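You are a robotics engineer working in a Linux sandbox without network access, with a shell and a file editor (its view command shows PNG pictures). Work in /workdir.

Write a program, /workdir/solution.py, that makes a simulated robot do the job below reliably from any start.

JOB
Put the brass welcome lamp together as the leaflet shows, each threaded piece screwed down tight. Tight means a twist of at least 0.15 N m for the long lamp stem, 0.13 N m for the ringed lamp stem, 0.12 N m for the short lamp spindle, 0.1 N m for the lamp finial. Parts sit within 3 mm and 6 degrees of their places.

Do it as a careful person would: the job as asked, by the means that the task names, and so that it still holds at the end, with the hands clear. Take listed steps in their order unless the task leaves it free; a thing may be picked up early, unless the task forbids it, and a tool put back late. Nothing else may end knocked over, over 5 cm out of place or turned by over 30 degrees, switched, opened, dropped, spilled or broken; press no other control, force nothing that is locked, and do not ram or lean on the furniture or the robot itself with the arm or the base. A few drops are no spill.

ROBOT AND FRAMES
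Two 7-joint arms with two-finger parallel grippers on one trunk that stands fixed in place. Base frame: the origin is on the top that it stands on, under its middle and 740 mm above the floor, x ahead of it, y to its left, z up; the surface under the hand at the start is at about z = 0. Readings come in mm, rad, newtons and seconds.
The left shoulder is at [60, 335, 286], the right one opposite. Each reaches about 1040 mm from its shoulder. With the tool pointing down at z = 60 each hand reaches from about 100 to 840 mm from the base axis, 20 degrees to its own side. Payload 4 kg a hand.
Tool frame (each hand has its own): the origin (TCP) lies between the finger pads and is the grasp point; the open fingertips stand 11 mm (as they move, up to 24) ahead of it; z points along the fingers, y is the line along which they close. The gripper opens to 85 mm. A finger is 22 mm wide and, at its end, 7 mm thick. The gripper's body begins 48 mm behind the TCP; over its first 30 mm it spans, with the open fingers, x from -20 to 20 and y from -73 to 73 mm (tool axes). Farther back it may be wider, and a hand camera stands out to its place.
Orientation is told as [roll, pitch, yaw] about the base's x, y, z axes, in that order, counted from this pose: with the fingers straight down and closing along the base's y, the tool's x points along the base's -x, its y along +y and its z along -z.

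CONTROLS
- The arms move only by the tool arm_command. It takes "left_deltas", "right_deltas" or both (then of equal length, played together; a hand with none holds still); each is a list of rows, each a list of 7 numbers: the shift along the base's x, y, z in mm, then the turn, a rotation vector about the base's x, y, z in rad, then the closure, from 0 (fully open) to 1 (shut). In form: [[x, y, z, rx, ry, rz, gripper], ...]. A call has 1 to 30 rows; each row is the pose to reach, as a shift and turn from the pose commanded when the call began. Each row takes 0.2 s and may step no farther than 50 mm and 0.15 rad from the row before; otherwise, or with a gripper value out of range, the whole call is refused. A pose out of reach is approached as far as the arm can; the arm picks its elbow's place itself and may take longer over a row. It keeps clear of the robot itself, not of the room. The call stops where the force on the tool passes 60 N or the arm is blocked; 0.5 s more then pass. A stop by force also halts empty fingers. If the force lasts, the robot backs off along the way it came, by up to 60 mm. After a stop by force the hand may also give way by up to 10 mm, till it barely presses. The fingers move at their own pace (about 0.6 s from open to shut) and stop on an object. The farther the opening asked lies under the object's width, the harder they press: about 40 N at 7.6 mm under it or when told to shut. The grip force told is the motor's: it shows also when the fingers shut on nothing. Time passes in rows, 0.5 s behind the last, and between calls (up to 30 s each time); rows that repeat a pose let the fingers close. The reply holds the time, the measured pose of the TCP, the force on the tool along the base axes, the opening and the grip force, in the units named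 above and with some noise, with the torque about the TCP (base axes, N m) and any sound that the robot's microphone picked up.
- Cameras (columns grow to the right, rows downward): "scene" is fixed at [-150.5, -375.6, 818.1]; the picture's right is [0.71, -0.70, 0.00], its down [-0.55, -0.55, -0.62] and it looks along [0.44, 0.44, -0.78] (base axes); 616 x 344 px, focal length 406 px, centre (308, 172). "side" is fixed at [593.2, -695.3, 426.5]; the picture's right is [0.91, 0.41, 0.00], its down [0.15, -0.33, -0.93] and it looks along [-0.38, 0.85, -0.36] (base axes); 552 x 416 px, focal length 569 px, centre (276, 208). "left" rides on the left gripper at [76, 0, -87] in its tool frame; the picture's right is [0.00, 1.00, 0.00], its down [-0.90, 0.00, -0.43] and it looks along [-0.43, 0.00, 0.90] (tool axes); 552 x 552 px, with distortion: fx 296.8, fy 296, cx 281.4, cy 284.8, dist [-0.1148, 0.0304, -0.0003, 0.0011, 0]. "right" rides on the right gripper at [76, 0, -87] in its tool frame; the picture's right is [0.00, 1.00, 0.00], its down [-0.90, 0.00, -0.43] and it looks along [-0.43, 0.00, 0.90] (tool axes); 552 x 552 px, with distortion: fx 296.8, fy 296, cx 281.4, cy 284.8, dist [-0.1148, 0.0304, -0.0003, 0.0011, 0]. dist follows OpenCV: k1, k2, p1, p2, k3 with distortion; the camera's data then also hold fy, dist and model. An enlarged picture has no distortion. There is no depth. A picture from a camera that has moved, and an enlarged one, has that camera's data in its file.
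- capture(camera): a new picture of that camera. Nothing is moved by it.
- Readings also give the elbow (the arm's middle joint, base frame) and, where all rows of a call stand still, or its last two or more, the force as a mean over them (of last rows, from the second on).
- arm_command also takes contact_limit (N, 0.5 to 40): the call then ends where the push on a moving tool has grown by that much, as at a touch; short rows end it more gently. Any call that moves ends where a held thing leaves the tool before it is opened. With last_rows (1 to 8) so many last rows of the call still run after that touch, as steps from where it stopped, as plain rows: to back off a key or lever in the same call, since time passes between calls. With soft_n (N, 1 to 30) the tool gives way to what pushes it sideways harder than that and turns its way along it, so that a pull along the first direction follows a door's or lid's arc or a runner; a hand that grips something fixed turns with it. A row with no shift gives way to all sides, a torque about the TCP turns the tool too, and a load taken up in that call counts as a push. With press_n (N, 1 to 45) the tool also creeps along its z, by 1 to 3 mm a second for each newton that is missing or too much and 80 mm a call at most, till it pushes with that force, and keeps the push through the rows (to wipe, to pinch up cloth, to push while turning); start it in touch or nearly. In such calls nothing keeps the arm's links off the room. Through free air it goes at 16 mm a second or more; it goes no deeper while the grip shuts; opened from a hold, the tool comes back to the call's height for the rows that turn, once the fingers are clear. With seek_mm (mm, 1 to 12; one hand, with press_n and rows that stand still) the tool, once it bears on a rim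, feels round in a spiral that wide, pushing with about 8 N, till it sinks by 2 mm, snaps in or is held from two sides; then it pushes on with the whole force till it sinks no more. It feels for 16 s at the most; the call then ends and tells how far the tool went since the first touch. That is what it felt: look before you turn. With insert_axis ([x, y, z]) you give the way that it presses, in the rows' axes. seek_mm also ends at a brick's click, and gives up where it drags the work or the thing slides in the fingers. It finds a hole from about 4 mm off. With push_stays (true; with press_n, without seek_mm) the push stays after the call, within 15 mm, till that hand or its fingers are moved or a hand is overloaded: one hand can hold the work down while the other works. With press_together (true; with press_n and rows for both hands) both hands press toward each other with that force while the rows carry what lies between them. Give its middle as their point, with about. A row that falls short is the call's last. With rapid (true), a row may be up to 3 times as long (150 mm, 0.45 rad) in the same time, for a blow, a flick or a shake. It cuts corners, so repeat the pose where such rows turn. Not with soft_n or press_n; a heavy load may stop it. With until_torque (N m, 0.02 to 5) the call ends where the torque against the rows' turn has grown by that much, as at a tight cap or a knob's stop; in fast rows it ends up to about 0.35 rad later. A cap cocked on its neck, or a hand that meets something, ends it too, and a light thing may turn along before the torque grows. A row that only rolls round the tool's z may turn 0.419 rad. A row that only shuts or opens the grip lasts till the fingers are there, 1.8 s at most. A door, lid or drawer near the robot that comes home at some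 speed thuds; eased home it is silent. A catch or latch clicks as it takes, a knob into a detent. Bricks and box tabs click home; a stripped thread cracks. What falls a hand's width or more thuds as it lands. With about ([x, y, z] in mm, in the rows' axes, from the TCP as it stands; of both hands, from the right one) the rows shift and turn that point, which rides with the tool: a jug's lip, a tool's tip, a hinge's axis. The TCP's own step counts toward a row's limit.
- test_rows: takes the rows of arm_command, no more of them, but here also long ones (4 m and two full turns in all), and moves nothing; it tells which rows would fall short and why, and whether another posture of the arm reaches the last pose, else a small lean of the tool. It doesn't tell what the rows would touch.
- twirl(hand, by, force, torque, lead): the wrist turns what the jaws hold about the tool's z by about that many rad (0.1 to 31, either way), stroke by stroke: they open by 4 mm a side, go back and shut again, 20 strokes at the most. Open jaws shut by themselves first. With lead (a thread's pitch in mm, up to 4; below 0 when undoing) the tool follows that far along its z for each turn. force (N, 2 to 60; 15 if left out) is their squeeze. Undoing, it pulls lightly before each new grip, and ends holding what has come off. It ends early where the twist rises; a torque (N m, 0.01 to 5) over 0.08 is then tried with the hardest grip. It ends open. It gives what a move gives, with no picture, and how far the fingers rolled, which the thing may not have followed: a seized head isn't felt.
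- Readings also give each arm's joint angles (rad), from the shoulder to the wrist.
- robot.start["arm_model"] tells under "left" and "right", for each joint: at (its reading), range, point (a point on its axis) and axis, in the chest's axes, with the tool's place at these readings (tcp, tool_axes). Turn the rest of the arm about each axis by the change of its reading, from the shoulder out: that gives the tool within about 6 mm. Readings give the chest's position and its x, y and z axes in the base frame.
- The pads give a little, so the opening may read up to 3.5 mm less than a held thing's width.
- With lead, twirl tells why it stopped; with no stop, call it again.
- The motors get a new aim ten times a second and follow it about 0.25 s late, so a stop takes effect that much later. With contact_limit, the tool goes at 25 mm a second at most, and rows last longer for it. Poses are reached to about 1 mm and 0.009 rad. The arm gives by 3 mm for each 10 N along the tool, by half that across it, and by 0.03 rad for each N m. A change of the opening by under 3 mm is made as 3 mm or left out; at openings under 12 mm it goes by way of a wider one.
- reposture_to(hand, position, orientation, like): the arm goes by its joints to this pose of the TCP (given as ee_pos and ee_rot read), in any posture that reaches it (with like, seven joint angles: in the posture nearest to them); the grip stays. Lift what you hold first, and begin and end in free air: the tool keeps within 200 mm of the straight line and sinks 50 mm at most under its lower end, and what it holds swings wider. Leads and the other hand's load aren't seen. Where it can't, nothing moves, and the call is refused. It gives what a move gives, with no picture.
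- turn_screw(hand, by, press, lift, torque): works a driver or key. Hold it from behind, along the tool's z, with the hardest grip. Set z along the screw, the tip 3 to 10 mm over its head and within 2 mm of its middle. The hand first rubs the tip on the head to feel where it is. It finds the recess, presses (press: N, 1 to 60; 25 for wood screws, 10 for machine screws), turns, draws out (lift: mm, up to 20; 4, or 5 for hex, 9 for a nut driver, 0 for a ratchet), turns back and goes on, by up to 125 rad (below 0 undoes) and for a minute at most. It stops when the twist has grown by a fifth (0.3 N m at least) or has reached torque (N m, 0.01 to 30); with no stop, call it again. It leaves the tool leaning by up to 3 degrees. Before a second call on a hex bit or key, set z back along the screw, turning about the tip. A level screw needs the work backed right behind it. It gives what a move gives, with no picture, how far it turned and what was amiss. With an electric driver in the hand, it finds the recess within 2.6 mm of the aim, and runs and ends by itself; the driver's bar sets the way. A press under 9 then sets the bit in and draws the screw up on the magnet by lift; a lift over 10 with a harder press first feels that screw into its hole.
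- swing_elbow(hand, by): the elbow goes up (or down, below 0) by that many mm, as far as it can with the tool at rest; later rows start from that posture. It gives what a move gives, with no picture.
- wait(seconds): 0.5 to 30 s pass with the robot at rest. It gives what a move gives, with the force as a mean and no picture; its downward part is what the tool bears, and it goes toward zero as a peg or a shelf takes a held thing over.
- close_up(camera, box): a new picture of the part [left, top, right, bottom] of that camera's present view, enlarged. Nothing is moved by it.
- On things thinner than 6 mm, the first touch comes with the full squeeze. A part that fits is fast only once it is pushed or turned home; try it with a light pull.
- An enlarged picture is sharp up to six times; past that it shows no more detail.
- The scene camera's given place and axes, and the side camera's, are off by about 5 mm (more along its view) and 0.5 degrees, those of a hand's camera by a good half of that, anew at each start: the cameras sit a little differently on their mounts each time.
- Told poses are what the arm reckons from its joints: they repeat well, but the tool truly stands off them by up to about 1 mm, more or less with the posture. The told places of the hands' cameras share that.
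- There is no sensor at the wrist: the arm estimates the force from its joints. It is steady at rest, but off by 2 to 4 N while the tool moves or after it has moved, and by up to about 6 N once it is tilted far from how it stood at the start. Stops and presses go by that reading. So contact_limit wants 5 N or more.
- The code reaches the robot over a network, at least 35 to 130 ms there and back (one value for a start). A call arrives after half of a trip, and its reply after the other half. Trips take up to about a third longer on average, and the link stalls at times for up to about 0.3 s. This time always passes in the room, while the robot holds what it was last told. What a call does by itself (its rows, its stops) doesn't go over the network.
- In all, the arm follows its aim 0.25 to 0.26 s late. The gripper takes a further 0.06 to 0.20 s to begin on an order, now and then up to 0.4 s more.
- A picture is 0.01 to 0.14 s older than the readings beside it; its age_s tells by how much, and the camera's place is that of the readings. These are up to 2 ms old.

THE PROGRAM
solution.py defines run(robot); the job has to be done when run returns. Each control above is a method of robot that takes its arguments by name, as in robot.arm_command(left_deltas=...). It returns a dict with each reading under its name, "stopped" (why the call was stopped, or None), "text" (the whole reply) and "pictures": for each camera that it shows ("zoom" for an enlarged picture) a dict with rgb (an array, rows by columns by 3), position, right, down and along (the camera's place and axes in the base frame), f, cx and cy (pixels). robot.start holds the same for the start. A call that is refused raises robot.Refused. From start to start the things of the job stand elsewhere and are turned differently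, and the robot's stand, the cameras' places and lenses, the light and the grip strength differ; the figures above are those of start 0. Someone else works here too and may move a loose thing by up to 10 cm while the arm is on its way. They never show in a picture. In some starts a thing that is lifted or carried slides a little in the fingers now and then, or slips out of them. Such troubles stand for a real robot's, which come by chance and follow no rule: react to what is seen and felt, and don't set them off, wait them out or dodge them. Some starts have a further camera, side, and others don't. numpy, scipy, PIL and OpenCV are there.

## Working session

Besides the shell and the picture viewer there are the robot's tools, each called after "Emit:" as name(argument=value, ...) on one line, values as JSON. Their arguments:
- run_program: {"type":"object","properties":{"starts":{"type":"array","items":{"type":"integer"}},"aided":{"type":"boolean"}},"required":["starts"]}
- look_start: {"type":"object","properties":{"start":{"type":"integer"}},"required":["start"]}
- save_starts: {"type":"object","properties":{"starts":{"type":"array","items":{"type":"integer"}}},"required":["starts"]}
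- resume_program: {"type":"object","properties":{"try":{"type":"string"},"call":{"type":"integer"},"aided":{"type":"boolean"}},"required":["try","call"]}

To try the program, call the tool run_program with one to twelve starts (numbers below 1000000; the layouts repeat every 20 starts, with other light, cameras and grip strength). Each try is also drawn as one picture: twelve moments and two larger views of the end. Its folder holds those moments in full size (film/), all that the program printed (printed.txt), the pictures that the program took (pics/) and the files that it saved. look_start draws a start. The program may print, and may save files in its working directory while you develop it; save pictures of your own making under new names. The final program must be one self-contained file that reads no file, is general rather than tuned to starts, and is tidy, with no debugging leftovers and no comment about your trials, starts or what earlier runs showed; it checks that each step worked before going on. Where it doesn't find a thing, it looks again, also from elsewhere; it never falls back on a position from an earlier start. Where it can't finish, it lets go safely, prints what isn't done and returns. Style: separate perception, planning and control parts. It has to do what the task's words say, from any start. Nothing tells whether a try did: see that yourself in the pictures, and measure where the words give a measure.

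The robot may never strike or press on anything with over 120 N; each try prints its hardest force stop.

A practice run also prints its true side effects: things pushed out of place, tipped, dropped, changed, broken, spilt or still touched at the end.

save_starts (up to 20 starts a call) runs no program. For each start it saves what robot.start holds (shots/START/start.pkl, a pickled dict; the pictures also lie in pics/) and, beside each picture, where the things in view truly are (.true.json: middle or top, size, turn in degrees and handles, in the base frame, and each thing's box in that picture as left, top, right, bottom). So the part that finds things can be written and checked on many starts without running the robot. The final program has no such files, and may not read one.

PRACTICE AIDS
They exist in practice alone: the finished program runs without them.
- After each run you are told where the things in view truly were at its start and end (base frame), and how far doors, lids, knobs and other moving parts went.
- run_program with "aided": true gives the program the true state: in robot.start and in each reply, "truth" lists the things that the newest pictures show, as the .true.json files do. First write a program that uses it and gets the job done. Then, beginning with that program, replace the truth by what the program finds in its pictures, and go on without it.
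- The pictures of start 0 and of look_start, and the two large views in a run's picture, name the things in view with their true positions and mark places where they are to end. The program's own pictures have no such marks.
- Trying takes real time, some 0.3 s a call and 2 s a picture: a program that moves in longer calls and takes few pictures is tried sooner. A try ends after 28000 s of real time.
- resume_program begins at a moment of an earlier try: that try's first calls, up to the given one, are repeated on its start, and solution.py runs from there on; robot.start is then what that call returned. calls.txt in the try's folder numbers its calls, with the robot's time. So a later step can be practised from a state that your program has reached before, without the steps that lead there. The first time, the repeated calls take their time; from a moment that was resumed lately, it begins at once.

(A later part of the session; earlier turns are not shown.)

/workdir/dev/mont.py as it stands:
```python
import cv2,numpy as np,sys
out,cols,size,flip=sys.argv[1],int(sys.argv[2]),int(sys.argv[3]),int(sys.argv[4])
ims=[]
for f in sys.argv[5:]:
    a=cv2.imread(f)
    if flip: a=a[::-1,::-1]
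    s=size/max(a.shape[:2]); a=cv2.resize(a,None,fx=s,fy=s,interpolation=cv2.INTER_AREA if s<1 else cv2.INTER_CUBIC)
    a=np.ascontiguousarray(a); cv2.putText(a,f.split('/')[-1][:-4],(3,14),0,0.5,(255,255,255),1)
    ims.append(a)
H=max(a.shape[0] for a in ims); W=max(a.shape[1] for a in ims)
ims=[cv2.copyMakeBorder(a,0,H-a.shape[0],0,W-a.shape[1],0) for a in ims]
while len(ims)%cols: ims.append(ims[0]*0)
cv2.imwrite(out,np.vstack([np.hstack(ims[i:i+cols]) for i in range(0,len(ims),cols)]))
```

View /workdir/dev/v.png

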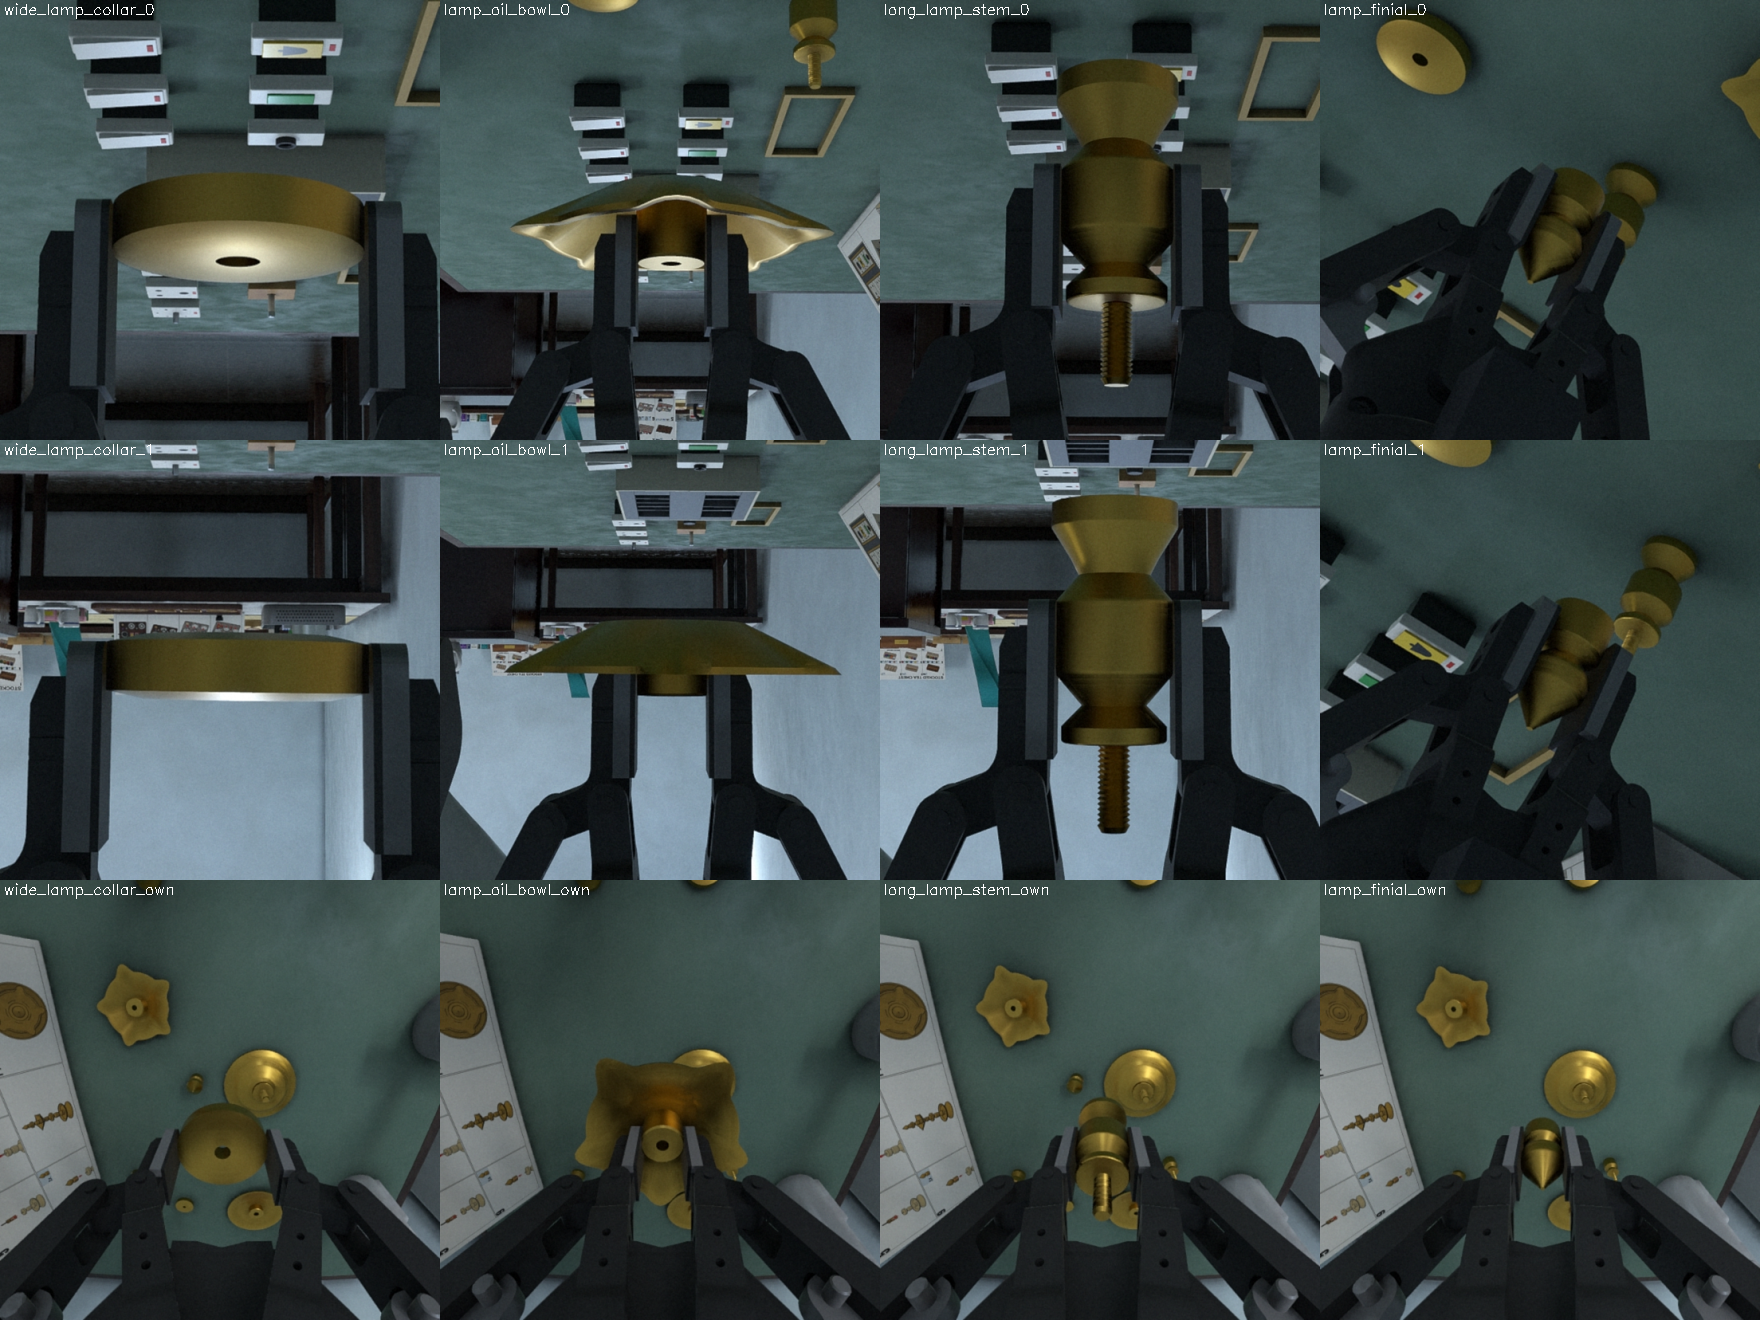

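```bash
cd /workdir; cat > dev/lib0.py <<'E'
import numpy as np, cv2, pickle, math
from scipy.spatial.transform import Rotation as Rot
FL=np.diag([-1.,1,-1])
def save(n,p):
    cv2.imwrite(n+'.png',p['rgb'][:,:,::-1]); pickle.dump(p,open(n+'.pkl','wb'))
def extra(r):
    return [l for l in r['text'].split('\n') if not l.startswith(('left_','right_','clock','chest','right joints','left joints'))]
class H:
    def __init__(s,robot):
        s.robot=robot; s.last=robot.start
        s.g={'left':0,'right':0}
    def pos(s,h): return np.array(s.last[h+'_ee_pos'],float)
    def rot(s,h): return Rot.from_euler('xyz',s.last[h+'_ee_rot'])
    def call(s,name,**kw):
        r=getattr(s.robot,name)(**kw)
        if 'left_ee_pos' in r: s.last=r
        e=extra(r)
        if e and name not in('capture','close_up'): print('  >>',name,e)
        return r
    def move(s,h,p=None,rpy=None,g=None,step=40,hold=0,**kw):
        d=np.zeros(3) if p is None else np.array(p,float)-s.pos(h)
        w=np.zeros(3) if rpy is None else (Rot.from_euler('xyz',rpy)*s.rot(h).inv()).as_rotvec()
        return s.rel(h,d,w,g,step,hold,**kw)
    def rel(s,h,d=(0,0,0),w=(0,0,0),g=None,step=40,hold=0,wstep=0.14,**kw):
        d=np.array(d,float); w=np.array(w,float)
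        g=s.g[h] if g is None else g
        n=min(30-hold,max(1,math.ceil(np.linalg.norm(d)/step),math.ceil(np.linalg.norm(w)/wstep)))
        rows=[[float(x) for x in [*(d*(i+1)/n),*(w*(i+1)/n),g]] for i in range(n)]
        rows+=[rows[-1]]*hold
        s.g[h]=g
        return s.call('arm_command',**{h+'_deltas':rows},**kw)
    def st(s,h,tag=''):
        r=s.last; print(tag,r['clock'],r[h+'_ee_pos'],r[h+'_ee_rot'],'F',r[h+'_contact_force'],'T',r[h+'_ft_torque'],'w',r[h+'_grip_width'],r[h+'_grasp_force'])
def proj(p,X):
    d=np.asarray(X,float)-p['position']; z=d@p['along']; x=d@p['right']/z; y=d@p['down']/z
    if 'dist' in p:
        k1,k2,p1,p2,k3=p['dist']; r2=x*x+y*y; k=1+k1*r2+k2*r2*r2
        x,y=x*k+2*p1*x*y+p2*(r2+2*x*x), y*k+p1*(r2+2*y*y)+2*p2*x*y
    return np.stack([p['f']*x+p['cx'],p.get('fy',p['f'])*y+p['cy']],-1)
def truth(r): return {t['name']:t for t in r['truth']}
def tcp_for_cam(C,rpy):
    R=Rot.from_euler('xyz',rpy).as_matrix()@FL
    return np.array(C,float)-R@np.array([76,0,-87.])
def zoom(robot,cam,p,X,half):
    c=proj(p,X); half=int(half); c=np.clip(c,half,552-half)
    return robot.close_up(camera=cam,box=[int(c[0]-half),int(c[1]-half),int(c[0]+half),int(c[1]+half)])['pictures']['zoom']
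E
cat dev/lib0.py > solution.py; cat >> solution.py <<'E'
GZ={'lamp drip dish':30,'wide lamp collar':23,'lamp oil bowl':33,'small lamp collar':25,'long lamp stem':48,'ringed lamp stem':45,'short lamp spindle':32,'lamp finial':32,'lamp foot':56}
def run(robot):
    h=H(robot)
    T=truth(robot.start)
    hand,other,s='left','right',1
    h.move(other,[380,-300,300],[0,0,0])
    r=robot.test_rows(left_deltas=[[0,-300,0,0,0,0,0],[0,-900,0,0,0,0,0],[-400,-370,-200,0,0,0,0]]); print(r)
    for n in GZ:
        c=np.array(T[n]['centre'])
        h.move(hand,[c[0],c[1],200],[0,0,0],g=0.2)
        r=h.call('capture',camera=hand); T.update(truth(r)); c=np.array(T[n]['centre'])
        h.move(hand,[c[0],c[1],200],[0,0,0],g=0.2)
        h.move(hand,[c[0],c[1],GZ[n]+10])
        h.st(hand,n)
        h.move(hand,[c[0],c[1],GZ[n]],[0,0,0]); h.st(hand)
        r=h.move(hand,g=1); h.st(hand); gz=h.pos(hand)[2]
        h.move(hand,[c[0],c[1],250])
        h.move(hand,[330,150,300],[0,0,-s*np.pi/2])
        r=h.call('wait',seconds=0.5); h.st(hand,'  up')
        X=np.array([330,150,300-gz+c[2]])
        rpy=[0,-0.95,s*np.pi/2]
        for k,dz in enumerate((-5,-130)):
            P=tcp_for_cam(X+[0,-s*250,dz],rpy)
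            h.move(other,P,rpy); h.move(other,P,rpy)
            if k==1: h.move(other,P+[0,30,60],[0,-1.25,s*np.pi/2])
            p=robot.capture(camera=other)['pictures'][other]
            z=zoom(robot,other,p,X,max(46,0.6*max(T[n]['size'])*297/240)); z['tcp']=r[hand+'_ee_pos']; z['gz']=gz
            save(n.replace(' ','_')+f'_{k}',z)
        p=robot.capture(camera=hand)['pictures'][hand]; save(n.replace(' ','_')+'_own',p)
        h.move(other,[380,-300,300])
        h.move(hand,[c[0],c[1],250],[0,0,0])
        h.move(hand,[c[0],c[1],gz+10])
        h.move(hand,[c[0],c[1],gz],step=3)
        h.move(hand,g=0.2)
        h.move(hand,[c[0],c[1],250])
E
```

```text
(no output)
```

Emit:
run_program(starts=[19], aided=true)

```text
start 19: the program ran to its end; ended at 286 s after 227 calls; force stops 8, the hardest at 87 N; side effects: none; picture: runs/006_start19/film.png
truly, at the start (base frame, mm): lamp foot middle [436.0, 299.0, 30.0], turned -132.0 degrees; lamp drip dish middle [204.0, -58.0, 8.0], turned -38.0 degrees; wide lamp collar middle [203.0, -219.0, 6.0], turned -5.0 degrees; lamp oil bowl middle [385.0, -150.0, 12.0], turned 81.0 degrees; small lamp collar middle [322.0, 151.0, 6.0], turned 5.0 degrees; long lamp stem middle [345.0, 63.0, 40.0], turned 109.0 degrees; ringed lamp stem middle [305.0, 337.0, 40.0], turned 85.0 degrees; short lamp spindle middle [461.0, 13.0, 25.0], turned 3.0 degrees; lamp finial middle [199.0, 133.0, 24.0], turned 37.0 degrees; lamp leaflet middle [659.0, 65.0, 133.0], turned -90.0 degrees
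truly, at the end (base frame, mm): lamp foot middle [436.0, 299.0, 30.0], turned -135.0 degrees; lamp drip dish middle [204.0, -58.0, 8.0], turned -38.0 degrees; wide lamp collar middle [203.0, -219.0, 6.0], turned -5.0 degrees; lamp oil bowl middle [396.0, -152.0, 12.0], turned 79.0 degrees; small lamp collar middle [321.0, 151.0, 6.0], turned 4.0 degrees; long lamp stem middle [346.0, 63.0, 40.0], turned 108.0 degrees; ringed lamp stem middle [305.0, 337.0, 40.0], turned 84.0 degrees; short lamp spindle middle [460.0, 14.0, 25.0], turned 3.0 degrees; lamp finial middle [199.0, 133.0, 24.0], turned 37.0 degrees; bell push module middle [360.0, -340.0, 17.0], turned -90.0 degrees; pilot light module middle [360.0, -410.0, 16.0], turned -90.0 degrees; switch module middle [270.0, -340.0, 17.0], turned -90.0 degrees; switch module middle [270.0, -410.0, 17.0], turned -90.0 degrees; cover frame middle [455.0, -410.0, 4.0], turned -90.0 degrees; fuse holder module middle [360.0, -480.0, 18.0], turned -90.0 degrees; switch module middle [270.0, -480.0, 17.0], turned -90.0 degrees
0.0, -1.569] F [0.0, 0.6, 0.1] T [0.05, -0.01, 0.01] w 0.0 32.8
  >> arm_command ['stops so far: 8, the hardest at 87 N']
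  >> arm_command ['stops so far: 8, the hardest at 87 N']
  >> arm_command ['stops so far: 8, the hardest at 87 N']
  >> arm_command ['stops so far: 8, the hardest at 87 N']
  >> arm_command ['stops so far: 8, the hardest at 87 N']
  >> arm_command ['stops so far: 8, the hardest at 87 N']
  >> arm_command ['stops so far: 8, the hardest at 87 N']
  >> arm_command ["left hand out of reach, approached as far as the arm can: row 1 (row 1: the arm would meet the robot's body; short by 31.0 mm and 0.0 rad)", 'stops so far: 8, the hardest at 87 N']
  >> arm_command ["left hand out of reach, approached as far as the arm can: row 1 (row 1: the arm would meet the robot's body; short by 5.0 mm and 0.0 rad)", 'stops so far: 8, the hardest at 87 N']
  >> arm_command ['stops so far: 8, the hardest at 87 N']
  >> arm_command ['stops so far: 8, the hardest at 87 N']
  >> arm_command ['stops so far: 8, the hardest at 87 N']
  >> arm_command ['stops so far: 8, the hardest at 87 N']
  >> arm_command ['stops so far: 8, the hardest at 87 N']
lamp foot 257.5 [436.1, 299.2, 65.4] [0.002, 0.001, 0.002] F [0.8, -0.1, 1.4] T [0.11, 0.28, 0.15] w 68.4 0.0
  >> arm_command ['stops so far: 8, the hardest at 87 N']
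 258.4 [436.1, 299.2, 56.3] [0.002, 0.001, 0.002] F [0.4, -0.1, 0.0] T [0.4, -0.03, 0.16] w 68.4 0.1
  >> arm_command ['stops so far: 8, the hardest at 87 N']
 259.8 [436.9, 298.6, 59.9] [-0.007, -0.002, 0.002] F [-0.8, 0.1, 6.9] T [0.12, 0.06, 0.0] w 9.3 40.6
  >> arm_command ['stops so far: 8, the hardest at 87 N']
  >> arm_command ['stops so far: 8, the hardest at 87 N']
  >> wait ['stops so far: 8, the hardest at 87 N']
  up 265.6 [330.5, 150.1, 300.6] [0.0, -0.002, -1.567] F [-0.1, 0.8, -12.5] T [0.07, 0.07, 0.2] w 9.3 40.7
  >> arm_command ['stops so far: 8, the hardest at 87 N']
  >> arm_command ['stops so far: 8, the hardest at 87 N']
  >> arm_command ['stops so far: 8, the hardest at 87 N']
  >> arm_command ['stops so far: 8, the hardest at 87 N']
  >> arm_command ['stops so far: 8, the hardest at 87 N']
  >> arm_command ['stops so far: 8, the hardest at 87 N']
  >> arm_command ['stops so far: 8, the hardest at 87 N']
  >> arm_command ['stops so far: 8, the hardest at 87 N']
  >> arm_command ['stops so far: 8, the hardest at 87 N']
  >> arm_command ['stops so far: 8, the hardest at 87 N']
  >> arm_command ['stops so far: 8, the hardest at 87 N']
```

```bash
cd /workdir; sed -i "s/'chest','right joints'/'chest','stops so far','right joints'/" dev/lib0.py; grep -v "arm_command \['stops so far\|wait \['stops" runs/006_start19/printed.txt | cut -c1-520 | head -70
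```

```text
{'stopped': None, 'text': 'left hand would fall short: row 2, 3 (row 2: joint 6, 7 at its end (1 is at the shoulder); short by 434.0 mm and 0.0 rad; another posture of the arm reaches the last pose)', 'left hand would fall short': 'row 2, 3 (row 2: joint 6, 7 at its end (1 is at the shoulder); short by 434.0 mm and 0.0 rad; another posture of the arm reaches the last pose)', 'truth': [{'name': 'lamp foot', 'centre': [436.0, 299.0, 30.0], 'size': [110.0, 110.0, 60.0], 'yaw': -132.0, 'tilt': 0, 'foot_top_z': [0.0, 60
  >> arm_command ["left hand out of reach, approached as far as the arm can: row 12 (row 12: the arm would meet the robot's body; short by 25.0 mm and 0.0 rad)"]
  >> arm_command ["left hand out of reach, approached as far as the arm can: row 1 (row 1: the arm would meet the robot's body; short by 34.0 mm and 0.0 rad)"]
  >> arm_command ["left hand out of reach, approached as far as the arm can: row 1 (row 1: the arm would meet the robot's body; short by 39.0 mm and 0.0 rad)"]
lamp drip dish 12.0 [240.6, 69.5, 236.2] [0.002, 0.0, 0.001] F [0.0, 0.2, -0.2] T [0.14, -0.06, 0.13] w 68.4 0.0
  >> arm_command ["left hand out of reach, approached as far as the arm can: row 1 (row 1: the arm would meet the robot's body; short by 35.0 mm and 0.0 rad)"]
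 12.9 [240.6, 69.5, 236.2] [0.002, 0.0, 0.001] F [-0.1, 0.4, -0.4] T [0.11, -0.1, 0.13] w 68.4 0.0
 14.3 [240.6, 69.5, 236.2] [0.002, 0.0, 0.001] F [0.1, 0.1, -0.1] T [0.13, -0.05, 0.12] w 0.0 33.2
  >> arm_command ["left hand out of reach, approached as far as the arm can: row 1 (row 1: the arm would meet the robot's body; short by 33.0 mm and 0.0 rad)"]
  up 19.3 [329.8, 149.4, 300.4] [-0.005, -0.002, -1.573] F [-0.6, 0.1, -1.0] T [-0.01, -0.02, 0.02] w 0.0 33.3
  >> arm_command ['right hand out of reach, approached as far as the arm can: row 3 (row 3: joint 6, 7 at its end (1 is at the shoulder); short by 8.0 mm and 0.122 rad)', 'stops so far: 2, the hardest at 87 N']
  >> arm_command ['right hand out of reach, approached as far as the arm can: row 1 (row 1: joint 6, 7 at its end (1 is at the shoulder); short by 30.0 mm and 0.0 rad)', 'stops so far: 2, the hardest at 87 N']
  >> arm_command ['left hand out of reach, approached as far as the arm can: row 3 (row 3: the arm would meet the other arm; short by 9.0 mm and 0.052 rad)', 'the right forearm leant on something, up to 20 N', 'stops so far: 2, the hardest at 87 N']
  >> arm_command ['left hand out of reach, approached as far as the arm can: row 1 (row 1: the arm would meet the other arm; short by 34.0 mm and 0.0 rad)', 'the right forearm leant on something, up to 18 N', 'stops so far: 2, the hardest at 87 N']
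  >> arm_command ['left hand out of reach, approached as far as the arm can: row 1 (row 1: the arm would meet the other arm; short by 6.0 mm and 0.0 rad)', 'the right forearm leant on something, up to 18 N', 'stops so far: 2, the hardest at 87 N']
  >> arm_command ['the right forearm leant on something, up to 19 N', 'stops so far: 2, the hardest at 87 N']
  >> arm_command ['left hand out of reach, approached as far as the arm can: row 1 (row 1: the arm would meet the other arm; short by 34.0 mm and 0.0 rad)', 'the right forearm leant on something, up to 19 N', 'stops so far: 2, the hardest at 87 N']
  >> arm_command ['left hand out of reach, approached as far as the arm can: row 1 (row 1: the arm would meet the other arm; short by 40.0 mm and 0.14 rad)', 'the right forearm leant on something, up to 19 N', 'stops so far: 2, the hardest at 87 N']
  >> arm_command ['left hand out of reach, approached as far as the arm can: row 1 (row 1: the arm would meet the other arm; short by 40.0 mm and 0.14 rad)', 'the right forearm leant on something, up to 19 N', 'stops so far: 2, the hardest at 87 N']
  >> arm_command ['left hand out of reach, approached as far as the arm can: row 1 (row 1: the arm would meet the other arm; short by 39.0 mm and 0.0 rad)', 'the right forearm leant on something, up to 19 N', 'stops so far: 2, the hardest at 87 N']
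wide lamp collar 39.7 [305.3, 111.2, 290.0] [-0.03, -0.042, -1.208] F [6.4, 20.0, 1.0] T [-1.71, 0.69, 0.48] w 68.4 0.0
  >> arm_command ['left hand out of reach, approached as far as the arm can: row 1 (row 1: the arm would meet the other arm; short by 40.0 mm and 0.105 rad)', 'the right forearm leant on something, up to 19 N', 'stops so far: 2, the hardest at 87 N']
 40.6 [305.3, 111.2, 290.0] [-0.03, -0.042, -1.208] F [6.3, 20.1, 1.0] T [-1.71, 0.7, 0.48] w 68.4 0.0
  >> arm_command ['the right forearm leant on something, up to 20 N', 'stops so far: 2, the hardest at 87 N']
 42.0 [304.7, 110.8, 290.0] [-0.035, -0.044, -1.206] F [6.1, 19.5, 1.3] T [-1.6, 0.72, 0.55] w 0.0 33.2
  >> arm_command ['left hand out of reach, approached as far as the arm can: row 1 (row 1: the arm would meet the other arm; short by 39.0 mm and 0.0 rad)', 'the right forearm leant on something, up to 18 N', 'stops so far: 2, the hardest at 87 N']
  >> arm_command ['the right forearm leant on something, up to 18 N', 'stops so far: 2, the hardest at 87 N']
  up 45.3 [327.6, 142.9, 299.4] [0.033, 0.045, -1.6] F [-0.1, -0.3, -0.2] T [0.12, -0.17, 0.3] w 0.0 33.2
  >> arm_command ['right hand out of reach, approached as far as the arm can: row 2 (row 2: joint 6, 7 at its end (1 is at the shoulder); short by 4.0 mm and 0.035 rad)', 'stops so far: 5, the hardest at 87 N', 'stopped in row 3 (right hand): the force on the tool passed its limit at 69 N (the readings are from after the stop); the commanded pose is now the measured one']
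  >> arm_command ['right hand out of reach, approached as far as the arm can: row 4 (row 4: joint 6, 7 at its end (1 is at the shoulder); short by 20.0 mm and 0.0 rad)', 'stops so far: 5, the hardest at 87 N']
  >> arm_command ['left hand out of reach, approached as far as the arm can: row 3 (row 3: the arm would meet the other arm; short by 28.0 mm and 0.122 rad)', 'stops so far: 5, the hardest at 87 N']
  >> arm_command ['left hand out of reach, approached as far as the arm can: row 1 (row 1: the arm would meet the other arm; short by 39.0 mm and 0.0 rad)', 'stops so far: 5, the hardest at 87 N']
  >> arm_command ['left hand out of reach, approached as far as the arm can: row 1 (row 1: the arm would meet the other arm; short by 10.0 mm and 0.0 rad)', 'stops so far: 5, the hardest at 87 N']
  >> arm_command ['left hand out of reach, approached as far as the arm can: row 1 (row 1: the arm would meet the other arm; short by 40.0 mm and 0.0 rad)', 'stops so far: 5, the hardest at 87 N']
  >> arm_command ['left hand out of reach, approached as far as the arm can: row 1 (row 1: the arm would meet the other arm; short by 26.0 mm and 0.14 rad)', 'stops so far: 5, the hardest at 87 N']
  >> arm_command ['left hand out of reach, approached as far as the arm can: row 1 (row 1: the arm would meet the other arm; short by 26.0 mm and 0.14 rad)', 'stops so far: 5, the hardest at 87 N']
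  >> arm_command ['left hand out of reach, approached as far as the arm can: row 1 (row 1: the arm would meet the other arm; short by 39.0 mm and 0.0 rad)', 'stops so far: 5, the hardest at 87 N']
lamp oil bowl 60.8 [305.2, 78.9, 290.5] [0.033, 0.031, -1.316] F [1.2, -0.5, 0.4] T [0.1, 0.14, 0.08] w 68.1 0.0
  >> arm_command ['left hand out of reach, approached as far as the arm can: row 1 (row 1: the arm would meet the other arm; short by 36.0 mm and 0.14 rad)', 'stops so far: 5, the hardest at 87 N']
 61.7 [305.2, 78.9, 290.5] [0.033, 0.031, -1.316] F [1.0, -0.5, 0.4] T [0.09, 0.11, 0.08] w 68.1 0.0
 63.5 [305.2, 78.9, 290.4] [0.033, 0.031, -1.316] F [1.0, -0.5, 0.4] T [0.09, 0.12, 0.08] w 0.0 30.5
  >> arm_command ['left hand out of reach, approached as far as the arm can: row 1 (row 1: the arm would meet the other arm; short by 36.0 mm and 0.0 rad)', 'stops so far: 5, the hardest at 87 N']
  up 66.7 [330.4, 150.2, 300.2] [-0.003, 0.002, -1.571] F [0.4, 0.7, -0.1] T [0.0, 0.13, 0.11] w 0.0 30.5
  >> arm_command ['right hand out of reach, approached as far as the arm can: row 4 (row 4: joint 6, 7 at its end (1 is at the shoulder); short by 20.0 mm and 0.0 rad)', 'stops so far: 8, the hardest at 87 N']
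  >> arm_command ['left hand out of reach, approached as far as the arm can: row 4 (row 4: the arm would meet the other arm; short by 26.0 mm and 0.14 rad)', 'stops so far: 8, the hardest at 87 N']
  >> arm_command ['left hand out of reach, approached as far as the arm can: row 1 (row 1: the arm would meet the other arm; short by 39.0 mm and 0.0 rad)', 'stops so far: 8, the hardest at 87 N']
  >> arm_command ['left hand out of reach, approached as far as the arm can: row 1 (row 1: the arm would meet the other arm; short by 8.0 mm and 0.0 rad)', 'stops so far: 8, the hardest at 87 N']
  >> arm_command ['left hand out of reach, approached as far as the arm can: row 1 (row 1: the arm would meet the other arm; short by 39.0 mm and 0.0 rad)', 'stops so far: 8, the hardest at 87 N']
small lamp collar 85.3 [321.1, 150.6, 34.8] [0.002, 0.007, -0.002] F [-1.2, -0.4, 0.2] T [0.08, -0.25, 0.19] w 68.4 0.1
 86.2 [321.9, 151.2, 25.1] [0.002, -0.003, 0.007] F [0.2, -0.5, 0.4] T [0.3, 0.0, 0.18] w 68.4 0.0
 88.0 [322.0, 151.2, 25.2] [0.002, -0.003, 0.007] F [0.3, -0.3, 0.7] T [0.32, 0.0, 0.16] w 36.0 40.3
  up 94.1 [331.1, 150.0, 300.2] [-0.003, -0.003, -1.567] F [-0.7, 0.2, -1.0] T [0.05, -0.14, -0.02] w 36.0 40.3
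long lamp stem 118.6 [345.1, 61.7, 58.0] [0.0, -0.003, 0.002] F [-0.1, 0.9, -0.3] T [-0.05, 0.2, 0.16] w 68.1 0.1
 120.2 [344.6, 63.3, 48.2] [0.0, -0.003, 0.002] F [-0.5, 0.2, 0.7] T [0.12, -0.04, 0.29] w 68.1 0.1
 121.5 [344.4, 63.8, 48.3] [0.0, -0.005, 0.0] F [1.3, -0.4, 0.1] T [0.35, 0.26, 0.26] w 29.1 40.9
  up 127.7 [330.6, 149.6, 299.3] [-0.005, 0.003, -1.571] F [0.1, -1.1, -4.6] T [0.38, -0.11, -0.16] w 29.1 40.8
ringed lamp stem 152.7 [304.9, 337.9, 56.1] [0.007, 0.0, 0.0] F [0.0, 0.8, 0.7] T [-0.12, 0.06, 0.13] w 68.7 0.1
 153.6 [304.9, 336.9, 44.2] [-0.002, -0.002, 0.0] F [-0.4, -1.2, 0.2] T [0.32, 0.0, 0.14] w 68.7 0.0
 155.0 [305.0, 336.8, 44.4] [-0.002, -0.003, 0.0] F [-0.3, -1.5, 0.1] T [0.34, 0.07, 0.14] w 26.1 40.9
  up 161.1 [330.3, 149.9, 300.2] [0.002, 0.004, -1.569] F [-0.5, -0.6, -1.5] T [0.22, -0.05, 0.19] w 26.1 41.4
short lamp spindle 188.3 [460.4, 14.3, 41.2] [0.0, 0.002, -0.002] F [0.6, -0.6, 1.3] T [0.2, 0.02, 0.11] w 68.4 0.0
 189.1 [460.9, 12.3, 32.7] [0.0, 0.002, -0.002] F [0.7, 0.5, -0.1] T [-0.02, 0.08, 0.24] w 68.4 0.1
 190.6 [460.9, 12.3, 32.9] [-0.002, 0.0, 0.005] F [0.0, 0.5, 0.6] T [0.11, -0.08, 0.28] w 24.0 41.1
  up 196.7 [330.0, 148.7, 298.8] [0.002, 0.0, -1.572] F [-0.2, 1.3, -1.6] T [0.01, -0.08, 0.05] w 24.0 41.2
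  >> arm_command ["left hand out of reach, approached as far as the arm can: row 8 (row 8: the arm would meet the robot's body; short by 21.0 mm and 0.0 rad)", 'stops so far: 8, the hardest at 87 N']
  >> arm_command ["left hand out of reach, approached as far as the arm can: row 1 (row 1: the arm would meet the robot's body; short by 20.0 mm and 0.0 rad)", 'stops so far: 8, the hardest at 87 N']
  >> arm_command ["left hand out of reach, approached as far as the arm can: row 5 (row 5: the arm would meet the robot's body; short by 31.0 mm and 0.0 rad)", 'stops so far: 8, the hardest at 87 N']
lamp finial 225.0 [201.9, 131.7, 73.2] [-0.002, 0.0, 0.0] F [0.9, 0.2, 0.4] T [0.13, 0.2, 0.32] w 68.7 0.1
  >> arm_command ["left hand out of reach, approached as far as the arm can: row 1 (row 1: the arm would meet the robot's body; short by 21.0 mm and 0.0 rad)", 'stops so far: 8, the hardest at 87 N']
 225.8 [201.9, 131.7, 73.0] [-0.002, 0.0, 0.0] F [1.0, 0.2, 0.2] T [0.13, 0.23, 0.34] w 68.7 0.1
```

View /workdir/runs/006_start19/film.png

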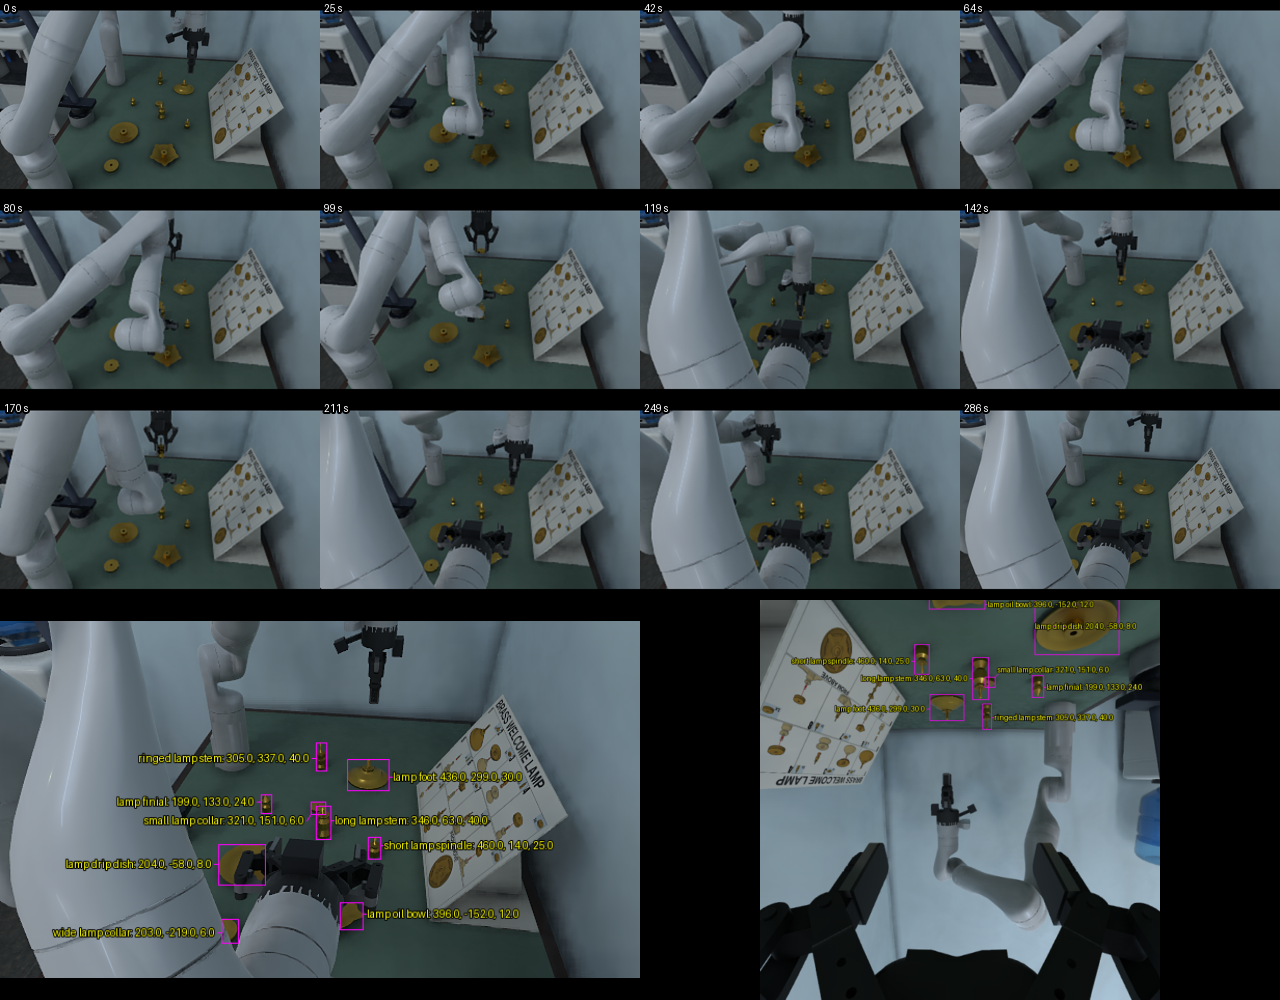

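```bash
cd /workdir; d=runs/006_start19; python3 dev/mont.py dev/v.png 5 380 1 $d/{small_lamp_collar,long_lamp_stem,ringed_lamp_stem,short_lamp_spindle,lamp_foot}_0.png $d/{small_lamp_collar,long_lamp_stem,ringed_lamp_stem,short_lamp_spindle,lamp_foot}_1.png
```

```text
(no output)
```

View /workdir/dev/v.png

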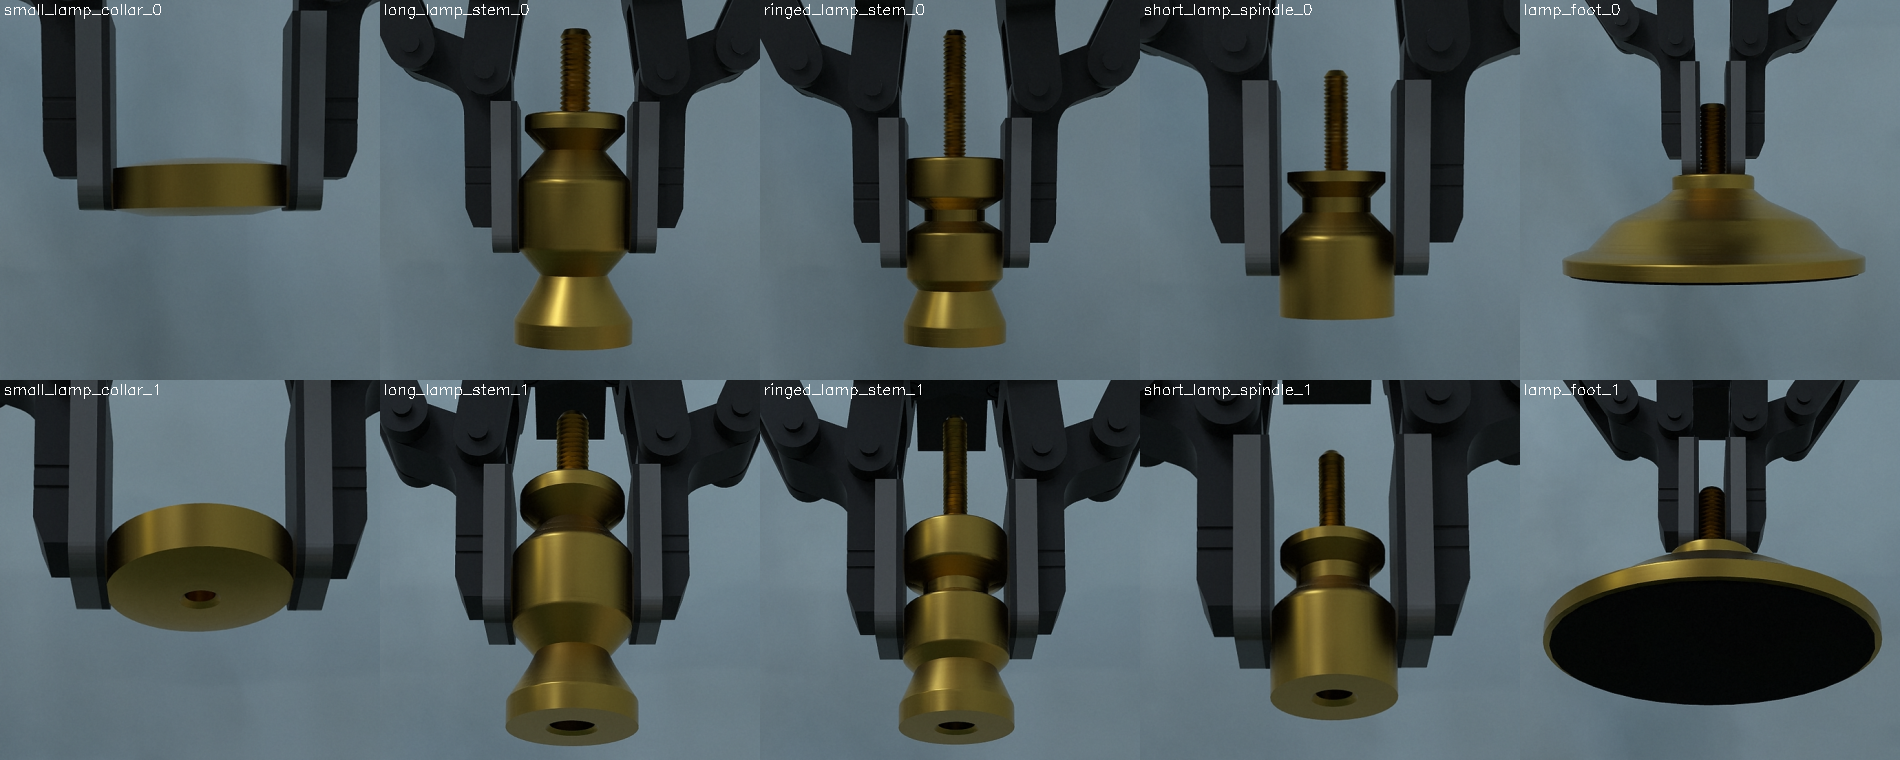

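```bash
cd /workdir; cat > dev/rect.py <<'E'
import sys; sys.path.insert(0,'dev')
from lib0 import *
def rect(f,H,W=22,S=10,zb=None):
    p=pickle.load(open(f,'rb'))
    t=np.array(p['tcp']); base=t-[0,0,p['gz']]
    v=base-p['position']; v[2]=0; v/=np.linalg.norm(v); u=np.array([v[1],-v[0],0])
    a=np.arange(-W,W,1/S); z=np.arange(H+5,-5,-1/S)
    X=base+a[None,:,None]*u+z[:,None,None]*np.array([0,0,1.])
    q=proj(p,X).astype(np.float32)
    im=cv2.remap(p['rgb'][:,:,::-1].copy(),q[...,0],q[...,1],cv2.INTER_CUBIC)
    print(f,'cam z rel base',(p['position']-base).round(1))
    return im,a,z
if __name__=='__main__':
  out=[]
  for f,H in [('runs/006_start19/long_lamp_stem_0.pkl',80),('runs/006_start19/ringed_lamp_stem_0.pkl',80),('runs/006_start19/short_lamp_spindle_0.pkl',80),('runs/006_start19/small_lamp_collar_0.pkl',80)]:
    im,a,z=rect(f,H)
    f32=im.astype(float); m=(f32[...,2]-f32[...,0])/(f32.sum(2)+10)>0.03
    s=''
    for zz in np.arange(-3,H+4,1.0):
        i=np.argmin(abs(z-zz)); w=np.where(m[i])[0]
        if len(w)>5: s+=f'{zz:.0f}:{(a[w[-1]]-a[w[0]])/2:.1f} '
    print(s)
    im=np.clip(im*1.6,0,255).astype(np.uint8)
    for zz in range(0,H+1,5):
        i=np.argmin(abs(z-zz)); cv2.line(im,(0,i),(40,i),(255,255,255),1); cv2.putText(im,str(zz),(42,i+4),0,.4,(255,255,255))
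    out.append(im)
  cv2.imwrite('dev/v.png',np.hstack(out))
  for f,H in [('runs/006_start19/lamp_foot_0.pkl',60),('runs/005_start4/lamp_oil_bowl_1.pkl',25),('runs/005_start4/wide_lamp_collar_1.pkl',14)]:
    im,a,z=rect(f,H,62)
    f32=im.astype(float); m=(f32[...,2]-f32[...,0])/(f32.sum(2)+10)>0.03
    s=''
    for zz in np.arange(-5,H+4,1.0):
        i=np.argmin(abs(z-zz)); w=np.where(m[i])[0]
        if len(w)>5: s+=f'{zz:.0f}:{(a[w[-1]]-a[w[0]])/2:.1f} '
    print(s)
E
python3 dev/rect.py
```

```text
runs/006_start19/long_lamp_stem_0.pkl cam z rel base [  -1.  -248.2   34.9]
-1:5.5 0:13.7 1:15.6 2:15.7 3:15.7 4:15.7 5:15.7 6:15.7 7:15.6 8:15.1 9:14.5 10:13.9 11:13.3 12:12.6 13:12.0 14:11.5 15:10.9 16:10.3 17:9.8 18:9.3 19:8.8 20:9.4 21:10.2 22:11.0 23:11.9 24:12.8 25:13.7 26:16.2 27:15.0 28:15.0 29:15.0 30:15.0 31:15.0 32:15.1 33:15.0 34:15.0 35:15.0 36:15.0 37:15.0 38:15.1 39:15.0 40:15.0 41:14.8 42:14.8 43:14.7 44:14.1 45:12.9 46:12.0 47:11.1 48:10.2 49:9.4 50:8.6 51:7.8 52:8.6 53:9.5 54:10.5 55:11.5 56:12.4 57:12.6 58:12.5 59:12.5 60:11.9 61:6.0 62:3.7 63:3.7 64:3.5 65:3.3 66:3.4 67:3.6 68:3.7 69:3.4 70:3.3 71:3.4 72:3.7 73:3.6 74:3.4 75:3.3 76:3.4 77:3.7 78:3.7 79:3.5 80:3.4 81:2.7 
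runs/006_start19/ringed_lamp_stem_0.pkl cam z rel base [   1.  -249.3   34. ]
-1:9.3 0:13.3 1:13.7 2:13.7 3:13.7 4:13.7 5:13.7 6:13.5 7:13.0 8:12.5 9:12.1 10:11.7 11:11.2 12:10.8 13:10.4 14:9.9 15:10.1 16:11.2 17:12.3 18:12.7 19:12.7 20:12.7 21:13.2 22:13.2 23:13.1 24:13.1 25:13.1 26:13.0 27:12.9 28:12.8 29:12.6 30:11.2 31:9.6 32:8.1 33:7.7 34:7.7 35:7.7 36:8.5 37:10.2 38:11.8 39:12.5 40:12.5 41:12.8 42:13.0 43:13.1 44:13.1 45:12.8 46:12.5 47:12.4 48:12.2 49:2.6 50:2.6 51:2.6 52:2.5 53:2.5 54:2.5 55:2.5 56:2.5 57:2.5 58:2.5 59:2.5 60:2.5 61:2.5 62:2.5 63:2.5 64:2.5 65:2.5 66:2.5 67:2.5 68:2.5 69:2.5 70:2.5 71:2.5 72:2.5 73:2.5 74:2.5 75:2.5 76:2.5 77:2.5 78:2.5 79:2.5 80:1.8 
runs/006_start19/short_lamp_spindle_0.pkl cam z rel base [  -0.3 -247.    20.6]
1:11.6 2:11.7 3:11.7 4:11.7 5:11.7 6:11.7 7:11.7 8:11.7 9:11.7 10:12.0 11:12.0 12:12.0 13:12.1 14:12.1 15:12.0 16:11.7 17:11.7 18:10.4 19:9.5 20:8.5 21:7.5 22:6.8 23:6.8 24:6.8 25:6.9 26:7.8 27:8.8 28:9.6 29:9.6 30:6.2 31:2.3 32:2.1 33:2.1 34:2.2 35:2.2 36:2.0 37:2.1 38:2.2 39:2.1 40:2.0 41:2.1 42:2.2 43:2.1 44:2.0 45:2.2 46:2.3 47:2.1 48:2.0 49:1.8 
runs/006_start19/small_lamp_collar_0.pkl cam z rel base [-1.000e+00 -2.493e+02 -1.000e-01]
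2:10.3 3:18.2 4:18.3 5:18.3 6:18.3 7:18.3 8:18.0 9:17.9 10:17.8 11:12.1 
runs/006_start19/lamp_foot_0.pkl cam z rel base [  -0.7 -248.8   23.5]
-3:23.6 -2:40.6 -1:50.1 0:53.9 1:55.3 2:55.3 3:55.3 4:55.3 5:55.3 6:53.9 7:50.1 8:47.4 9:45.3 10:44.3 11:43.4 12:42.6 13:41.6 14:40.6 15:39.7 16:38.8 17:37.8 18:36.9 19:35.8 20:33.8 21:31.0 22:28.6 23:26.5 24:24.5 25:22.2 26:20.0 27:18.5 28:17.7 29:16.5 30:15.2 31:14.6 32:14.6 33:14.6 34:14.6 35:14.5 36:12.6 37:11.0 38:8.5 39:6.2 40:4.4 41:4.4 42:4.2 43:4.2 44:4.4 45:4.4 46:4.3 47:4.3 48:4.3 49:4.3 50:4.4 51:4.4 52:4.2 53:4.3 54:4.3 55:4.1 56:4.4 57:4.6 58:4.3 59:4.6 60:3.8 
runs/005_start4/lamp_oil_bowl_1.pkl cam z rel base [  2.1 269.6  16.3]
-5:34.6 -4:29.6 -3:20.4 -2:37.8 -1:39.9 0:29.2 1:38.7 2:40.4 3:41.8 4:39.5 5:43.1 6:34.2 7:37.9 8:39.1 9:47.4 10:48.4 11:42.0 12:49.7 13:50.2 14:48.2 15:52.7 16:53.1 17:52.6 18:23.1 19:11.6 20:11.0 21:10.9 22:10.8 23:10.7 24:8.9 
runs/005_start4/wide_lamp_collar_1.pkl cam z rel base [  2.2 268.9  10.8]
-5:35.7 -4:1.6 -3:23.1 -2:22.0 -1:32.7 0:23.8 1:23.5 2:23.8 3:30.6 4:35.4 5:25.7 6:25.8 7:35.5 8:25.8 9:25.8 10:35.4 11:25.5 12:24.8 13:18.2 
```

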